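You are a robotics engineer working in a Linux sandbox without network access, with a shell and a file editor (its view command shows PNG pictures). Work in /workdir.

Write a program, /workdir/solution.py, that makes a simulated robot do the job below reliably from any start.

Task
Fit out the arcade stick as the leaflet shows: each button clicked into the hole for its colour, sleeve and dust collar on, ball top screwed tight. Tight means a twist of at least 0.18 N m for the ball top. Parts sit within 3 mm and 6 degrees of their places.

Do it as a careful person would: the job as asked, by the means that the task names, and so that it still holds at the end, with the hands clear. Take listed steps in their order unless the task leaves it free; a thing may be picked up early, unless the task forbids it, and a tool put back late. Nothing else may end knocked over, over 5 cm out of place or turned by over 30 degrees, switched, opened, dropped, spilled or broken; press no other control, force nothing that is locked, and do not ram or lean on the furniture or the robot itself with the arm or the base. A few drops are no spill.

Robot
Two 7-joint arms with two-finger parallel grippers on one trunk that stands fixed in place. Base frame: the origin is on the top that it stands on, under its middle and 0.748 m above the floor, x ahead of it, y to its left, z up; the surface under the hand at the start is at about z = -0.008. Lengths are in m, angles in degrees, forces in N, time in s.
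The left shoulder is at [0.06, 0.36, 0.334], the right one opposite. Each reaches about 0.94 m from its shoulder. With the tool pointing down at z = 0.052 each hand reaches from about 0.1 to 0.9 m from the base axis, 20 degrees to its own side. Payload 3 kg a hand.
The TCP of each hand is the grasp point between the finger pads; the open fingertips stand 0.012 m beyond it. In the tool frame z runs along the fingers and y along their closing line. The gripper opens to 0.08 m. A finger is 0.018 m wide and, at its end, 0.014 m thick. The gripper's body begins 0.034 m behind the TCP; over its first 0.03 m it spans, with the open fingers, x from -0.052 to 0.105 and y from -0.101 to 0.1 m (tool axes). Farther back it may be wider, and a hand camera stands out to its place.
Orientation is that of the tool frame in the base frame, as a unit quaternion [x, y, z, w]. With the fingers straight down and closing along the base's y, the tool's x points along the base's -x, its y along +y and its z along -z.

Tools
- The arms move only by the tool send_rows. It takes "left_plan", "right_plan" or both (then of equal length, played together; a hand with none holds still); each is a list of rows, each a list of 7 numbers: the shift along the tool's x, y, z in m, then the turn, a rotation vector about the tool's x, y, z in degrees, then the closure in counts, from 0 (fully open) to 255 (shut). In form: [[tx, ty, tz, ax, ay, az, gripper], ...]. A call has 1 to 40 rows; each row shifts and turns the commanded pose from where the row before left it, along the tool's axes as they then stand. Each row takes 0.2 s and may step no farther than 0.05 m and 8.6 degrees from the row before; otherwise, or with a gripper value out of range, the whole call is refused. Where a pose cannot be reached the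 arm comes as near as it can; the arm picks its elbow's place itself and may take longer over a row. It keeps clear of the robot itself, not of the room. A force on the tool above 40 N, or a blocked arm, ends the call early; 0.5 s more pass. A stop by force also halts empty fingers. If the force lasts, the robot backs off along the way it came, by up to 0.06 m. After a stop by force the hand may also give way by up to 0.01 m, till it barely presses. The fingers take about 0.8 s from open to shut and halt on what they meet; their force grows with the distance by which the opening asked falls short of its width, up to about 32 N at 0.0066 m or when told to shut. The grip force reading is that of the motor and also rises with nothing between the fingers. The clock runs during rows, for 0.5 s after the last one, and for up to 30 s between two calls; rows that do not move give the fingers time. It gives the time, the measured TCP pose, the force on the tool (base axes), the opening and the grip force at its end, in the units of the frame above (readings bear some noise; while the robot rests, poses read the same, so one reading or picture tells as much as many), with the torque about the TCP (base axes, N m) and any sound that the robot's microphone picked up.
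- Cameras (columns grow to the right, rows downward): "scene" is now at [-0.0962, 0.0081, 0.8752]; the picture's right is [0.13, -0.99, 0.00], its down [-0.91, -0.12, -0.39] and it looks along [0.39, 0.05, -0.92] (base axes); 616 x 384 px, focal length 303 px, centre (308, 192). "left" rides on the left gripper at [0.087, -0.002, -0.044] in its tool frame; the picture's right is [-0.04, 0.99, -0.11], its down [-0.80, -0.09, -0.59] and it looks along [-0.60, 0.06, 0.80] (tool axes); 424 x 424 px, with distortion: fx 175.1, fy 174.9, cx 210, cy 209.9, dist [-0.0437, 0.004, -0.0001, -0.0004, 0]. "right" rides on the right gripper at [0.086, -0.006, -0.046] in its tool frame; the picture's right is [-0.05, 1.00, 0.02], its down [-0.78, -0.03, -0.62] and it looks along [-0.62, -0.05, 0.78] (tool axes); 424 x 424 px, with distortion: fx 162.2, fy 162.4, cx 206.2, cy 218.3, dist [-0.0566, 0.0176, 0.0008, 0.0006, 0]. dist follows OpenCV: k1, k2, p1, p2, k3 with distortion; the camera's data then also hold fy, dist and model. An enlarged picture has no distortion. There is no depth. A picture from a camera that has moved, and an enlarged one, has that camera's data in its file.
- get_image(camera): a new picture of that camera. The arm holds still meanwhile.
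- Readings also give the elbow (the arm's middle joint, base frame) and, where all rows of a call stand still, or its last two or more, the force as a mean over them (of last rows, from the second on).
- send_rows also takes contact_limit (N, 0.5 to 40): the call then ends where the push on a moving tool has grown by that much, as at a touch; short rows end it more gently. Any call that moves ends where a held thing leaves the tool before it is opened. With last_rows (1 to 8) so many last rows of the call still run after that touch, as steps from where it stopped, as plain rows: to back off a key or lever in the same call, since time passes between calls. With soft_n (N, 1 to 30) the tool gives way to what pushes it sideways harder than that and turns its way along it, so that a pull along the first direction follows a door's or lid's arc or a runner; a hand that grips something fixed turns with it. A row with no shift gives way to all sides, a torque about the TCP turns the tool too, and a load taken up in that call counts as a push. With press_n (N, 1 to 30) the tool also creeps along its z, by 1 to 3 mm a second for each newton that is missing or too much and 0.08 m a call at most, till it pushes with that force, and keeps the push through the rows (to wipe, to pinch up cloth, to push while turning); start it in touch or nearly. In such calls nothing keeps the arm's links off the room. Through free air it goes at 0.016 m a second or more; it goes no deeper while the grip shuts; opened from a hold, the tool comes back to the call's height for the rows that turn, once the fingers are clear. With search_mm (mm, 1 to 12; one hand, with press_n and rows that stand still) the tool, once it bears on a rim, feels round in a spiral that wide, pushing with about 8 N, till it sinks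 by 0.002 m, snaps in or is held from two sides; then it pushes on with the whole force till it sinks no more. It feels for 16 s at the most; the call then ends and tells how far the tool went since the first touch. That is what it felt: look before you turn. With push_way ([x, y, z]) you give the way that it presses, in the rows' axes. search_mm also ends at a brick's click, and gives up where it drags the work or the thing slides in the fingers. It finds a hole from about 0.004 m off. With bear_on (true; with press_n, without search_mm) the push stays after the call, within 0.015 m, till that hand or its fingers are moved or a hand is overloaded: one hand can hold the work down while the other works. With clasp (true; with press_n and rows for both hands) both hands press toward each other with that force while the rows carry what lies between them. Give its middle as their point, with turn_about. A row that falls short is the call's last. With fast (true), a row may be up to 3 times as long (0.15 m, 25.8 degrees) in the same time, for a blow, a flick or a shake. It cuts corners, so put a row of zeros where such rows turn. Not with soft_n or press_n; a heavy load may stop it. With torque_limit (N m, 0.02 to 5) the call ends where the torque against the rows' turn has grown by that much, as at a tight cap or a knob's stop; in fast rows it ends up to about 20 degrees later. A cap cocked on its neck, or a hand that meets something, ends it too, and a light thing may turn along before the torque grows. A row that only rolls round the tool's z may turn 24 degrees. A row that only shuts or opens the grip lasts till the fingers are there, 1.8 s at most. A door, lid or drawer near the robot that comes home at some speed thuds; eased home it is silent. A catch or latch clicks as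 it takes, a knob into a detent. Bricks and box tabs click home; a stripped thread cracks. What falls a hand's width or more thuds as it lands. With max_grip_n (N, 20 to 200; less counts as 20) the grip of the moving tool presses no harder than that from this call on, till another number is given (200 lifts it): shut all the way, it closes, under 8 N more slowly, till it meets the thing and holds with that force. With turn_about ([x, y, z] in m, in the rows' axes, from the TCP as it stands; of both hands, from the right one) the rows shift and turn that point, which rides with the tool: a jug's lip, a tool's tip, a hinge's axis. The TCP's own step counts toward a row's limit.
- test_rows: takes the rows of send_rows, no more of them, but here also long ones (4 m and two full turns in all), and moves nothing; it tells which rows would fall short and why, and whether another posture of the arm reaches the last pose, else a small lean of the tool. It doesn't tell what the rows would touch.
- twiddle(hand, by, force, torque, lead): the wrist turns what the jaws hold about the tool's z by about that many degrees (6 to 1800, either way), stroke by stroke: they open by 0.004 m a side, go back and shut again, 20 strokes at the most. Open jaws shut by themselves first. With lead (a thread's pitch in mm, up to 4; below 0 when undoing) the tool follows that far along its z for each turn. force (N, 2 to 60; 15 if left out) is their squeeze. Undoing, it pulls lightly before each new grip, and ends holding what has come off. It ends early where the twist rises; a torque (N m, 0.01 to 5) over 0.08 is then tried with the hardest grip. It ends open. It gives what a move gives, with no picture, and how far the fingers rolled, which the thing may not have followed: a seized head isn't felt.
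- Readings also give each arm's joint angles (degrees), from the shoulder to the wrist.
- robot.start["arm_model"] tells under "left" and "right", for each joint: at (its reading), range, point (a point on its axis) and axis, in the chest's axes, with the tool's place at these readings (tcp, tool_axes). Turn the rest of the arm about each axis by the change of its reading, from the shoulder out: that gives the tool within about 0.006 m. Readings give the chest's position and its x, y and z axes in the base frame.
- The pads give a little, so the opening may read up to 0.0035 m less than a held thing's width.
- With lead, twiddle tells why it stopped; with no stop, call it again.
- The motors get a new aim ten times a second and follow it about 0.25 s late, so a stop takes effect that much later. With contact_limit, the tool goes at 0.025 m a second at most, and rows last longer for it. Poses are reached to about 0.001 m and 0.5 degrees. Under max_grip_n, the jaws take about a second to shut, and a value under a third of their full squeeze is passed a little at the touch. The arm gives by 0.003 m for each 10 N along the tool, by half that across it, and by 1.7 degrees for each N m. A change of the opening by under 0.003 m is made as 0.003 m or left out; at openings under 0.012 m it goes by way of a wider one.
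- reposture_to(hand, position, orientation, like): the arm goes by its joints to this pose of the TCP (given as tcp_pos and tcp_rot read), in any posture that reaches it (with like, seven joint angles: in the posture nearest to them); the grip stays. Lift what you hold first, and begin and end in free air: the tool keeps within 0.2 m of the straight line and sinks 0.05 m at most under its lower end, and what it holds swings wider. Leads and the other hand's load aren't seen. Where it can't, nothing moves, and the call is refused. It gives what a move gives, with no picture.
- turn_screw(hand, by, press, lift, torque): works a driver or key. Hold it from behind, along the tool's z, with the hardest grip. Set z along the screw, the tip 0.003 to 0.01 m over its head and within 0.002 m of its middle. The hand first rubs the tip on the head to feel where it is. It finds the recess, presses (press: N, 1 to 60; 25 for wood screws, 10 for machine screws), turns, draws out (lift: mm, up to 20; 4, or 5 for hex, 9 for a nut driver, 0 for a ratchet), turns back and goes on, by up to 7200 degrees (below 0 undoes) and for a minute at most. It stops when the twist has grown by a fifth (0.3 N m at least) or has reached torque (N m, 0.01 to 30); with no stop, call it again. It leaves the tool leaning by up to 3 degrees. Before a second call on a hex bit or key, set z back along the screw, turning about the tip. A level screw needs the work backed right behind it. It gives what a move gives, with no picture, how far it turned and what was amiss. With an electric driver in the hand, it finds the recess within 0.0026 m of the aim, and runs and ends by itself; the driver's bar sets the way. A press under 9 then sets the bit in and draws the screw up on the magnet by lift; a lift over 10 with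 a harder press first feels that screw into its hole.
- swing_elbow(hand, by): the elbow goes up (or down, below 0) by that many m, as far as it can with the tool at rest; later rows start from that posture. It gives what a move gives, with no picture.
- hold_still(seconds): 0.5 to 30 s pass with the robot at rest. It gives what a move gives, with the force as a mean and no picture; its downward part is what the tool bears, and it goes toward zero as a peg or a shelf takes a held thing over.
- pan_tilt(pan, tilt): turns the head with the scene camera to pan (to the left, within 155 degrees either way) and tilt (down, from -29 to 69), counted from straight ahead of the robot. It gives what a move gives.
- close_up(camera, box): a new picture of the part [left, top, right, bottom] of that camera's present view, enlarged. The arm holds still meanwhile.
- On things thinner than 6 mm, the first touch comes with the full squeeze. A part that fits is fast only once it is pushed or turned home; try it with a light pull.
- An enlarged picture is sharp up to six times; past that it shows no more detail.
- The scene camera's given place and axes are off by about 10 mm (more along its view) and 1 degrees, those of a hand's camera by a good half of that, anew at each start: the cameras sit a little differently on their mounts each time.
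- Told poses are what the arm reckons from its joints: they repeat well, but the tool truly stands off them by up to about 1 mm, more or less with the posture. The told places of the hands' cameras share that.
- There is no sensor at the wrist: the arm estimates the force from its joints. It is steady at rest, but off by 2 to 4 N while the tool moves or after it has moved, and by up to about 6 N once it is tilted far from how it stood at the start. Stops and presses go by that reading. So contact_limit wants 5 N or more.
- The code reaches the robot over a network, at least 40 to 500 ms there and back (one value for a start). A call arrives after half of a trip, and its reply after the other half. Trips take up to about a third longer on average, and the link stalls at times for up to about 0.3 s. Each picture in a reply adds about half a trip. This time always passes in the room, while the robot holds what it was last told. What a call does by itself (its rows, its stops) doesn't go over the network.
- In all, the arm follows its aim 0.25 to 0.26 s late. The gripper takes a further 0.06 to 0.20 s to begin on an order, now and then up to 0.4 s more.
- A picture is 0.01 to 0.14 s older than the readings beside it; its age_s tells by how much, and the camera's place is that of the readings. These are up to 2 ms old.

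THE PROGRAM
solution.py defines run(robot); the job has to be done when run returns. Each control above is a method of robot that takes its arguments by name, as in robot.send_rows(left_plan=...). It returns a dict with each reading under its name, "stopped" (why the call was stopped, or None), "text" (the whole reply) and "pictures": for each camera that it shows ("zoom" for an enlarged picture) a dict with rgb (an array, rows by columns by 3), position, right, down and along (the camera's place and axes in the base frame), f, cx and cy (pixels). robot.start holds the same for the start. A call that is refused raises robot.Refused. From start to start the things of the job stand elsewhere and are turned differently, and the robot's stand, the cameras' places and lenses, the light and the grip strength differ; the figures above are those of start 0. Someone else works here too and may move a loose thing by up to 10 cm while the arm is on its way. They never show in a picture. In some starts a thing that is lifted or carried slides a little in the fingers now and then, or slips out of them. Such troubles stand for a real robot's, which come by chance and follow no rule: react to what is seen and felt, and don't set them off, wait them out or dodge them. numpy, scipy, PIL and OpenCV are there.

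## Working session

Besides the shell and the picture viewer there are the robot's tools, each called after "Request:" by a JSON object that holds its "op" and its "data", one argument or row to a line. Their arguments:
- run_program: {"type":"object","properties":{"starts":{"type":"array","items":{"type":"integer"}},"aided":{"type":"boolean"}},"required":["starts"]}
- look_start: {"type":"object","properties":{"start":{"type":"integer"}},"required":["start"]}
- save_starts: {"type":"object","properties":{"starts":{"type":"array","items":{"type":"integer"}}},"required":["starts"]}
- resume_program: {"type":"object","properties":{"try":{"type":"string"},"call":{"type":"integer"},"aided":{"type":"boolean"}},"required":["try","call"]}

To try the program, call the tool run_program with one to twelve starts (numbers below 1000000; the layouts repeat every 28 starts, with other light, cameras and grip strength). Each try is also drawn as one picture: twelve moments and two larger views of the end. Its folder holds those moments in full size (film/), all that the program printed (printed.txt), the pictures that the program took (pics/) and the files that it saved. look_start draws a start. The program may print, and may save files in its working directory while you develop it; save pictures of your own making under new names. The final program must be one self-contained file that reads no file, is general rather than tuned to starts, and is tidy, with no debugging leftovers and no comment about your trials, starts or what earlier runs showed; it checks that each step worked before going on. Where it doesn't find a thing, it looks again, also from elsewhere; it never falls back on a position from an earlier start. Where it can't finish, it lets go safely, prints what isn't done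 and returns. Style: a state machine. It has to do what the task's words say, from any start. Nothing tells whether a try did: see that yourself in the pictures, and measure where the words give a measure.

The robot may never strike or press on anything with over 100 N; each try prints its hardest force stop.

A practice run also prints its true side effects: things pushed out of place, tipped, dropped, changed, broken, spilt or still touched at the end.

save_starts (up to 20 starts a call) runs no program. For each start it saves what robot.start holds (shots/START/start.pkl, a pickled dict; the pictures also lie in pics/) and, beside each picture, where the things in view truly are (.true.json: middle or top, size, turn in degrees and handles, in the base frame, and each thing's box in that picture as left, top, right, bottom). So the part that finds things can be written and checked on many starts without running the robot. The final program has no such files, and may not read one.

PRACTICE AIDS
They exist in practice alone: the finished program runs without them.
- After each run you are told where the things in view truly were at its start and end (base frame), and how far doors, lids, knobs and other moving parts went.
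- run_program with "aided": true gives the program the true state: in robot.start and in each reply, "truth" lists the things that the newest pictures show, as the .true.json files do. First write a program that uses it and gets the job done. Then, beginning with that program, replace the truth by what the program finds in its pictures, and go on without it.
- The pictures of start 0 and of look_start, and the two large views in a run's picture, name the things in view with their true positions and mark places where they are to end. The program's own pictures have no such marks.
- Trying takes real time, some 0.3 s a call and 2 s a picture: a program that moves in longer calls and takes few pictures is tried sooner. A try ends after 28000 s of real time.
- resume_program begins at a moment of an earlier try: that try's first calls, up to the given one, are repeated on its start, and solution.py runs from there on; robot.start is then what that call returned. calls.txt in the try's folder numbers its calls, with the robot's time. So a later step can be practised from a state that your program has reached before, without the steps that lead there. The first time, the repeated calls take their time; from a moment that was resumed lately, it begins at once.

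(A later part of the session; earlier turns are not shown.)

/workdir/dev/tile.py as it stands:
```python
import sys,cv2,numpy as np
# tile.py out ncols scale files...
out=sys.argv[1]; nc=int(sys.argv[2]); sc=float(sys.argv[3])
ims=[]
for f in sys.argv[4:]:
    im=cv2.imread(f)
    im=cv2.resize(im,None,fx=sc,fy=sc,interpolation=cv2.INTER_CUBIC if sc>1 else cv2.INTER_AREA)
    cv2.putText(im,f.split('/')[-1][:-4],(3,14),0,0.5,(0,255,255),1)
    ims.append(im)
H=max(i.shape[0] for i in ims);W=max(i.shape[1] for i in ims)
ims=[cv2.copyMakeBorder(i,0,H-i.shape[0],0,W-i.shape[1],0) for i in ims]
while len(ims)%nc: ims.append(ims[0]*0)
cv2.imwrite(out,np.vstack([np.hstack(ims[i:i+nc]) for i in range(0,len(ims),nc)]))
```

View /tmp/leaf0.png

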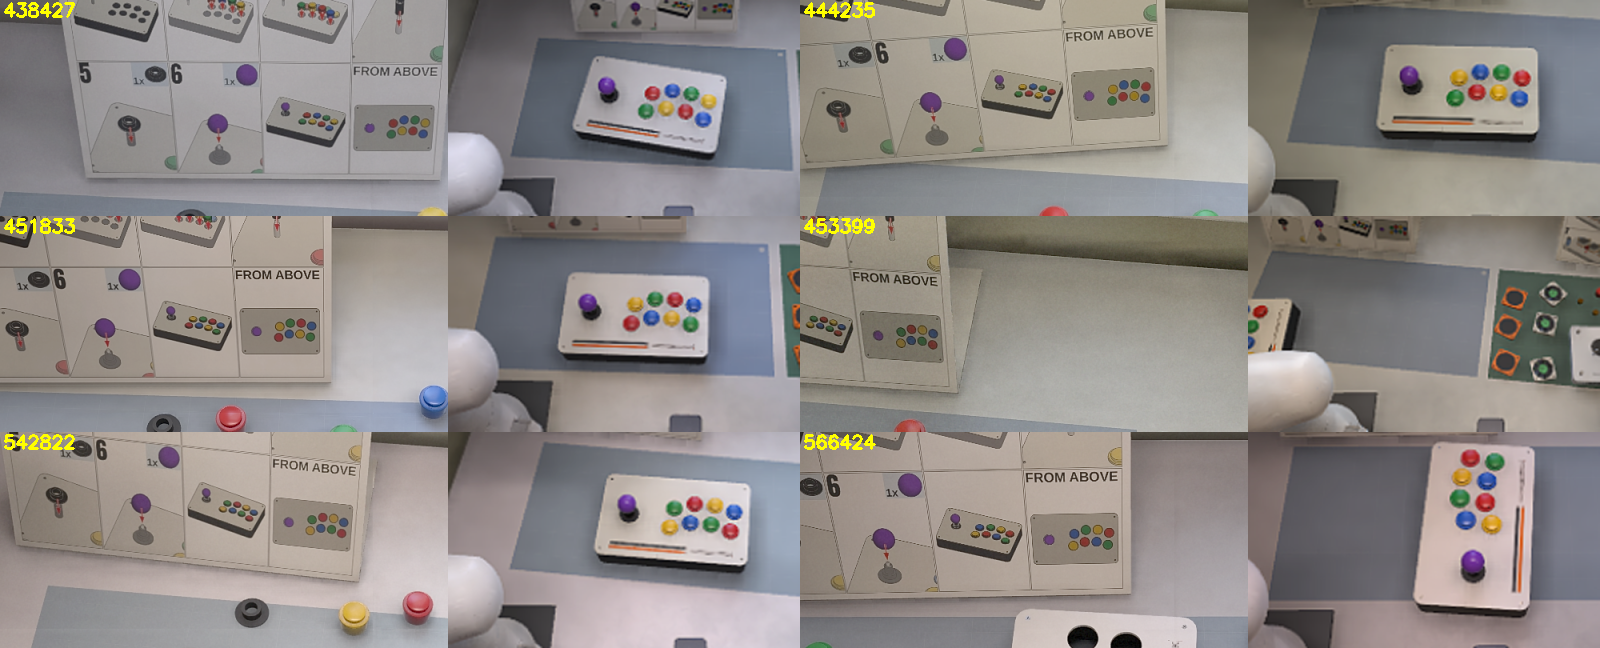

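View /tmp/leaf1.png

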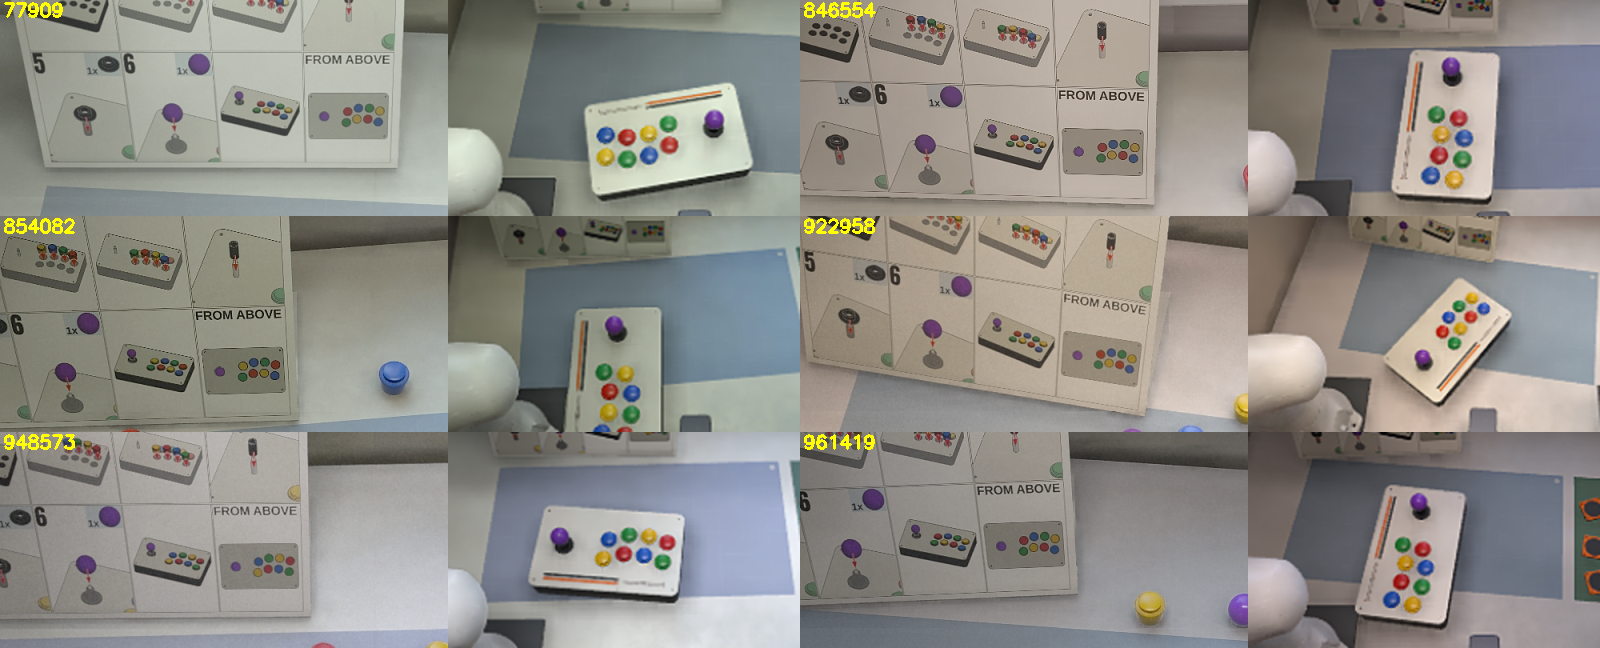

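View /tmp/t.png

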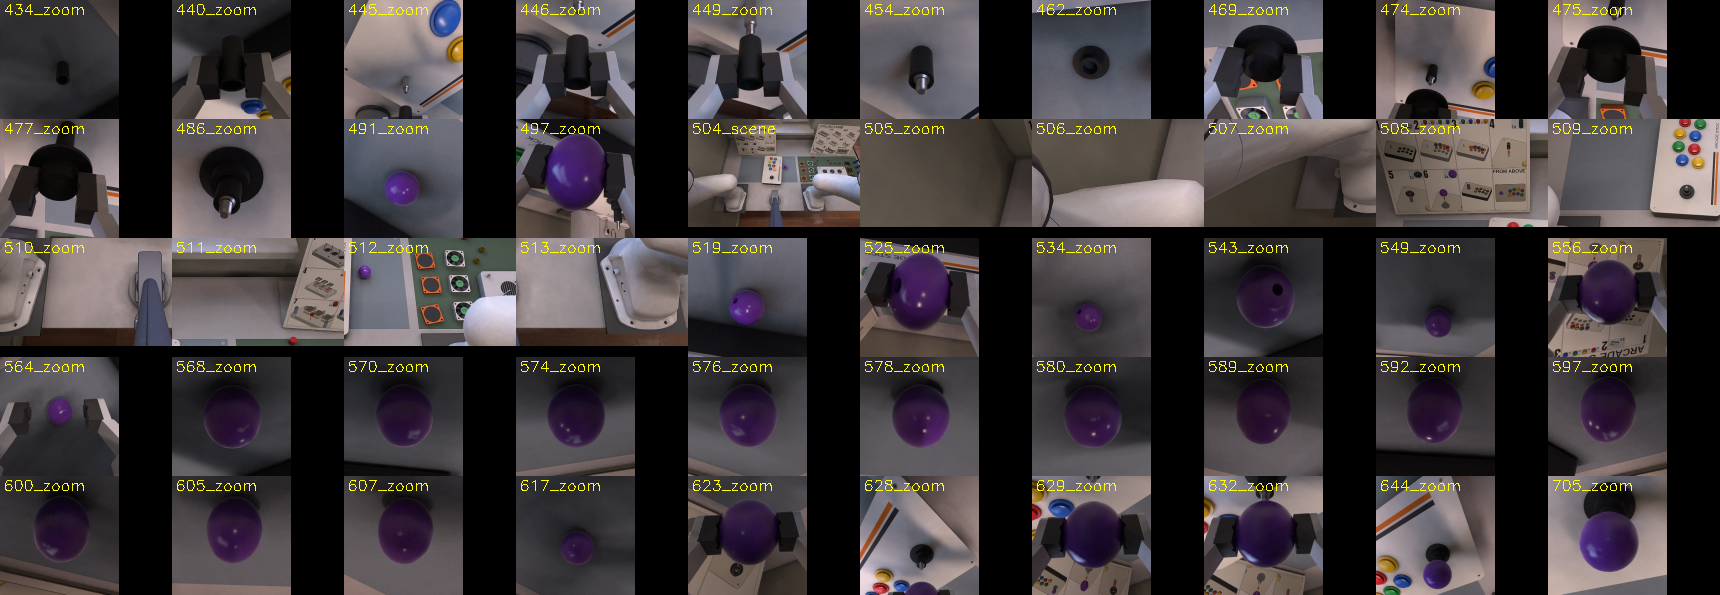

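```bash
cd /workdir; python dev/tile.py /tmp/t.png 7 0.4 $(ls runs/064_start453399/pics/*.png | tail -14); cmp solution.py /tmp/final_v1.py && echo same
```

```text
same
```

View /tmp/t.png

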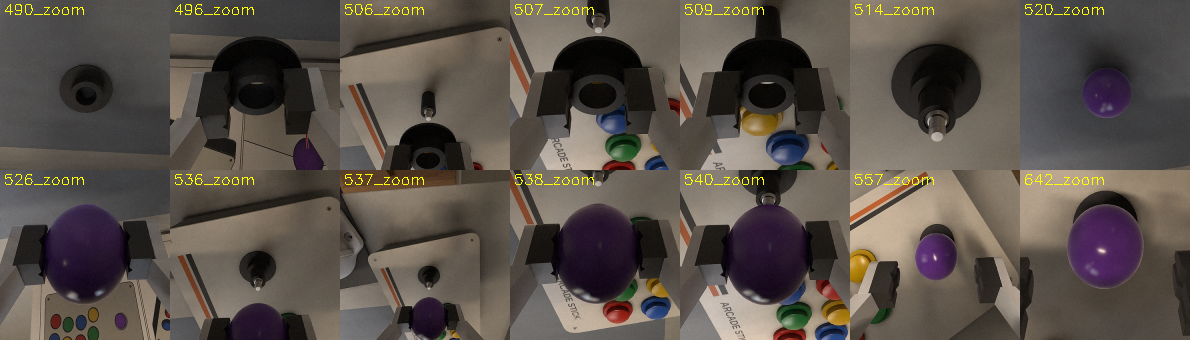

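Request:
{"op": "run_program", "data": {
  "starts": [546413,237893,778959,711947]
}}

```text
start 546413: the program ran to its end; ended at 850 s after 540 calls; force stops 0; side effects: none; picture: runs/065_start546413/film.png
truly, at the start (base frame, m): arcade stick case middle [0.376, 0.083, 0.033], turned -171.0 degrees; dust collar middle [0.083, -0.084, -0.003], turned -57.0 degrees; blue arcade button middle [0.201, 0.277, 0.005], turned 99.0 degrees; green arcade button middle [0.584, -0.195, 0.005], turned -153.0 degrees; yellow arcade button middle [0.356, -0.187, 0.005], turned -172.0 degrees; red arcade button middle [0.245, 0.187, 0.005], turned 68.0 degrees; yellow arcade button middle [0.382, -0.08, 0.005], turned -45.0 degrees; red arcade button middle [0.157, -0.238, 0.005], turned -110.0 degrees; blue arcade button middle [0.364, 0.249, 0.005], turned 176.0 degrees; green arcade button middle [0.475, -0.058, 0.005], turned -27.0 degrees; ball top middle [0.132, 0.203, 0.008], turned 54.0 degrees; arcade stick leaflet middle [0.634, 0.156, 0.12], turned -89.0 degrees
truly, at the end (base frame, m): arcade stick case middle [0.376, 0.083, 0.033], turned -171.0 degrees; shaft sleeve middle [0.46, 0.097, 0.054], turned 123.0 degrees; dust collar middle [0.46, 0.097, 0.046], turned -57.0 degrees; blue arcade button middle [0.304, 0.082, 0.036], turned 86.0 degrees; green arcade button middle [0.345, 0.047, 0.036], turned -107.0 degrees; yellow arcade button middle [0.379, 0.107, 0.036], turned 160.0 degrees; red arcade button middle [0.267, 0.045, 0.036], turned 74.0 degrees; yellow arcade button middle [0.306, 0.04, 0.036], turned 36.0 degrees; red arcade button middle [0.343, 0.088, 0.036], turned 151.0 degrees; blue arcade button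 middle [0.38, 0.065, 0.036], turned -103.0 degrees; green arcade button middle [0.266, 0.087, 0.036], turned -12.0 degrees; ball top middle [0.461, 0.097, 0.082], turned 121.0 degrees
fitted: red button
fitted: yellow button
fitted: green button
fitted: blue button
fitted: green button
fitted: blue button
fitted: red button
fitted: yellow button
fitted: sleeve
fitted: collar
fitted: ball top

start 237893: the program ran to its end; ended at 875 s after 572 calls; force stops 0; side effects: none; picture: runs/065_start237893/film.png
truly, at the start (base frame, m): arcade stick case middle [0.229, -0.016, 0.035], turned -106.0 degrees; shaft sleeve middle [0.379, 0.02, 0.008], turned -27.0 degrees; dust collar middle [0.37, -0.249, 0.001], turned 151.0 degrees; red arcade button middle [0.422, 0.154, 0.008], turned 155.0 degrees; blue arcade button middle [0.4, 0.068, 0.008], turned 123.0 degrees; green arcade button middle [0.213, -0.212, 0.008], turned -89.0 degrees; yellow arcade button middle [0.415, -0.037, 0.008], turned -176.0 degrees; green arcade button middle [0.438, -0.154, 0.008], turned -32.0 degrees; yellow arcade button middle [0.531, -0.153, 0.008], turned -93.0 degrees; red arcade button middle [0.128, -0.162, 0.008], turned -138.0 degrees; blue arcade button middle [0.317, 0.255, 0.008], turned -166.0 degrees; ball top middle [0.351, 0.182, 0.011], turned 1.0 degrees; arcade stick leaflet middle [0.603, 0.154, 0.127], turned -104.0 degrees; dust filter middle [0.35, -0.366, 0.0], turned -100.0 degrees; white fan middle [0.39, -0.452, 0.003], turned -141.0 degrees
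truly, at the end (base frame, m): arcade stick case middle [0.229, -0.017, 0.035], turned -106.0 degrees; shaft sleeve middle [0.252, 0.062, 0.054], turned -28.0 degrees; dust collar middle [0.252, 0.063, 0.047], turned 151.0 degrees; red arcade button middle [0.247, -0.02, 0.037], turned 75.0 degrees; blue arcade button middle [0.248, -0.058, 0.037], turned 163.0 degrees; green arcade button middle [0.21, -0.004, 0.037], turned -28.0 degrees; yellow arcade button middle [0.218, -0.125, 0.037], turned -176.0 degrees; green arcade button middle [0.238, -0.094, 0.037], turned -76.0 degrees; yellow arcade button middle [0.212, -0.043, 0.037], turned -94.0 degrees; red arcade button middle [0.201, -0.079, 0.037], turned -162.0 degrees; blue arcade button middle [0.181, -0.11, 0.037], turned -157.0 degrees; ball top middle [0.252, 0.062, 0.081], turned -70.0 degrees; second window handle middle [0.764, -0.242, 0.532], turned to 0.0 degrees (shut 0.0, open 90.0); second window sash middle [0.824, -0.354, 0.745], turned to 0.0 degrees (shut 0.0, open 80.0)
truly, parts that move: second window sash turns from 0 (shut) to 80 (open) degrees: 0 at the start, 0 to 0 on the way, 0 at the end; second window handle turns from 0 (shut) to 90 (open) degrees: 0 at the start, 0 to 0 on the way, 0 at the end
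fitted: yellow button
grasp: the fingers didn't get the green button
fitted: green button
fitted: blue button
fitted: red button
fitted: blue button
fitted: red button
fitted: yellow button
fitted: green button
fitted: sleeve
fitted: collar
fitted: ball top

start 778959: the program ran to its end; ended at 842 s after 536 calls; force stops 0; side effects: none; picture: runs/065_start778959/film.png
truly, at the start (base frame, m): arcade stick case middle [0.297, 0.015, 0.036], turned -89.0 degrees; shaft sleeve middle [0.47, -0.045, 0.007], turned -11.0 degrees; dust collar middle [0.52, -0.114, 0.0], turned -179.0 degrees; red arcade button middle [0.459, 0.136, 0.008], turned 75.0 degrees; blue arcade button middle [0.113, -0.018, 0.008], turned -91.0 degrees; green arcade button middle [0.175, 0.225, 0.008], turned -12.0 degrees; yellow arcade button middle [0.331, -0.197, 0.008], turned 45.0 degrees; green arcade button middle [0.39, -0.154, 0.008], turned -42.0 degrees; yellow arcade button middle [0.494, -0.247, 0.008], turned 155.0 degrees; red arcade button middle [0.17, 0.078, 0.008], turned -80.0 degrees; blue arcade button middle [0.432, -0.049, 0.008], turned 99.0 degrees; ball top middle [0.432, 0.041, 0.011], turned -156.0 degrees; arcade stick leaflet middle [0.603, 0.138, 0.125], turned -89.0 degrees; dust filter middle [0.4, -0.334, -0.001], turned -89.0 degrees; dust filter middle [0.318, -0.332, -0.001], turned -95.0 degrees; white fan middle [0.433, -0.423, 0.002], turned -112.0 degrees
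truly, at the end (base frame, m): arcade stick case middle [0.297, 0.015, 0.036], turned -89.0 degrees; shaft sleeve middle [0.295, 0.101, 0.056], turned -10.0 degrees; dust collar middle [0.295, 0.101, 0.049], turned -173.0 degrees; red arcade button middle [0.316, 0.017, 0.039], turned 0.0 degrees; blue arcade button middle [0.279, -0.094, 0.039], turned -42.0 degrees; green arcade button middle [0.274, 0.021, 0.039], turned -37.0 degrees; yellow arcade button middle [0.32, -0.098, 0.039], turned 41.0 degrees; green arcade button middle [0.33, -0.06, 0.039], turned -51.0 degrees; yellow arcade button middle [0.288, -0.017, 0.039], turned 165.0 degrees; red arcade button middle [0.289, -0.056, 0.039], turned 141.0 degrees; blue arcade button middle [0.329, -0.021, 0.039], turned 34.0 degrees; ball top middle [0.295, 0.101, 0.085], turned 112.0 degrees; second window handle middle [0.794, -0.155, 0.531], turned to 0.0 degrees (shut 0.0, open 90.0)
truly, parts that move: second window handle turns from 0 (shut) to 90 (open) degrees: 0 at the start, 0 to 0 on the way, 0 at the end
fitted: yellow button
fitted: green button
fitted: blue button
fitted: red button
fitted: blue button
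fitted: red button
fitted: yellow button
fitted: green button
fitted: sleeve
fitted: collar
fitted: ball top

start 711947: the program ran to its end; ended at 1126 s after 597 calls; force stops 0; side effects: none; picture: runs/065_start711947/film.png
truly, at the start (base frame, m): arcade stick case middle [0.292, 0.152, 0.04], turned -94.0 degrees; shaft sleeve middle [0.165, 0.005, 0.012], turned -35.0 degrees; dust collar middle [0.468, 0.145, 0.005], turned 118.0 degrees; red arcade button middle [0.137, 0.089, 0.013], turned -131.0 degrees; blue arcade button middle [0.214, 0.338, 0.013], turned -158.0 degrees; green arcade button middle [0.14, -0.19, 0.013], turned -35.0 degrees; yellow arcade button middle [0.134, 0.163, 0.013], turned -167.0 degrees; green arcade button middle [0.256, 0.418, 0.013], turned 157.0 degrees; yellow arcade button middle [0.439, -0.056, 0.013], turned 24.0 degrees; red arcade button middle [0.083, 0.222, 0.013], turned 132.0 degrees; blue arcade button middle [0.216, -0.101, 0.013], turned 152.0 degrees; ball top middle [0.298, -0.095, 0.015], turned -73.0 degrees; arcade stick leaflet middle [0.577, 0.406, 0.13], turned -85.0 degrees; dust filter middle [0.408, -0.187, 0.003], turned -131.0 degrees
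truly, at the end (base frame, m): arcade stick case middle [0.291, 0.152, 0.04], turned -94.0 degrees; shaft sleeve middle [0.296, 0.237, 0.06], turned -39.0 degrees; dust collar middle [0.296, 0.236, 0.053], turned 118.0 degrees; red arcade button middle [0.309, 0.153, 0.043], turned -74.0 degrees; blue arcade button middle [0.264, 0.047, 0.043], turned -139.0 degrees; green arcade button middle [0.317, 0.076, 0.043], turned -151.0 degrees; yellow arcade button middle [0.279, 0.122, 0.043], turned -111.0 degrees; green arcade button middle [0.269, 0.16, 0.043], turned 164.0 degrees; yellow arcade button middle [0.304, 0.04, 0.043], turned 29.0 degrees; red arcade button middle [0.277, 0.083, 0.043], turned 161.0 degrees; blue arcade button middle [0.319, 0.114, 0.043], turned -172.0 degrees; ball top middle [0.296, 0.237, 0.088], turned -58.0 degrees; second window handle middle [0.79, -0.011, 0.536], turned to 0.0 degrees (shut 0.0, open 90.0)
truly, parts that move: second window handle turns from 0 (shut) to 90 (open) degrees: 0 at the start, 0 to 0 on the way, 0 at the end
fitted: yellow button
fitted: green button
fitted: blue button
grasp: the fingers didn't get the red button
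fitted: red button
fitted: blue button
fitted: red button
fitted: yellow button
fitted: green button
fitted: sleeve
fitted: collar
fitted: ball top
```

```bash
cd /workdir/dev; python cmpleaf.py 065 >/dev/null; cd ..; cat runs/06[045]_start*/printed.txt | sed -E 's/(red|green|blue|yellow) button/button/; s/\(.*hand\)//; s/row [0-9]+//' | cut -c1-90 | sort | uniq -c; for d in runs/06[045]_start*; do cmp -s $d/solution.py solution.py || echo differs $d; done; python -m py_compile solution.py && echo compiles; grep -nE 'open\(|pickle|truth|imread|imwrite|DEV' solution.py; head -22 solution.py
```

```text
      1 carry: stopped in  : the held thing left the tool; the commanded pose is now the measured 
      1 check_seat: the collar isn't seen in its seat
     28 fitted: ball top
    224 fitted: button
     28 fitted: collar
     28 fitted: sleeve
      2 grasp: stopped in  : the held thing left the tool; the commanded pose is now the measured 
      6 grasp: the fingers didn't get the button
      1 grasp: the fingers didn't get the collar
      1 insert: stopped in  : the force on the tool passed its limit at 40 N (the readings are fro
      1 insert: stopped in  : the force on the tool passed its limit at 46 N (the readings are fro
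      1 insert: the button has slid in the fingers
compiles
"""Fits out the arcade stick: eight buttons, then sleeve, dust collar and ball top.

The job is a state machine (class Job, at the end). Before it come the tools that it uses:
the arms' kinematics, the fitting of outlines in pictures, a model of the room and a planner.
"""
import copy
import functools
import itertools
from collections import Counter, namedtuple

import cv2
import numpy as np
from scipy.optimize import least_squares
from scipy.sparse.csgraph import dijkstra
from scipy.spatial.transform import Rotation


# ---------------------------------------------------------------- small maths

UP = np.array([0.0, 0.0, 1.0])
FINGERS_DOWN = np.diag([-1.0, 1.0, -1.0])
```

View /tmp/leaf0.png

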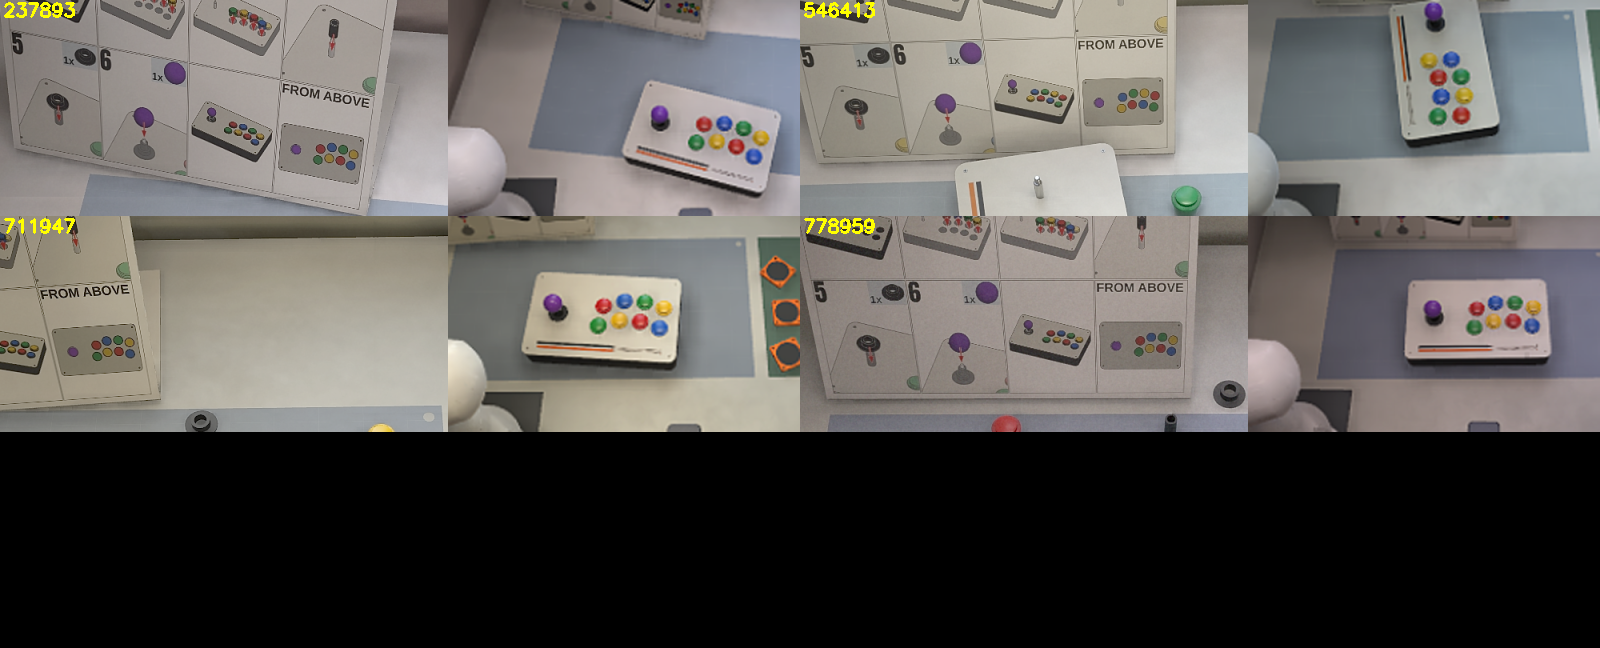

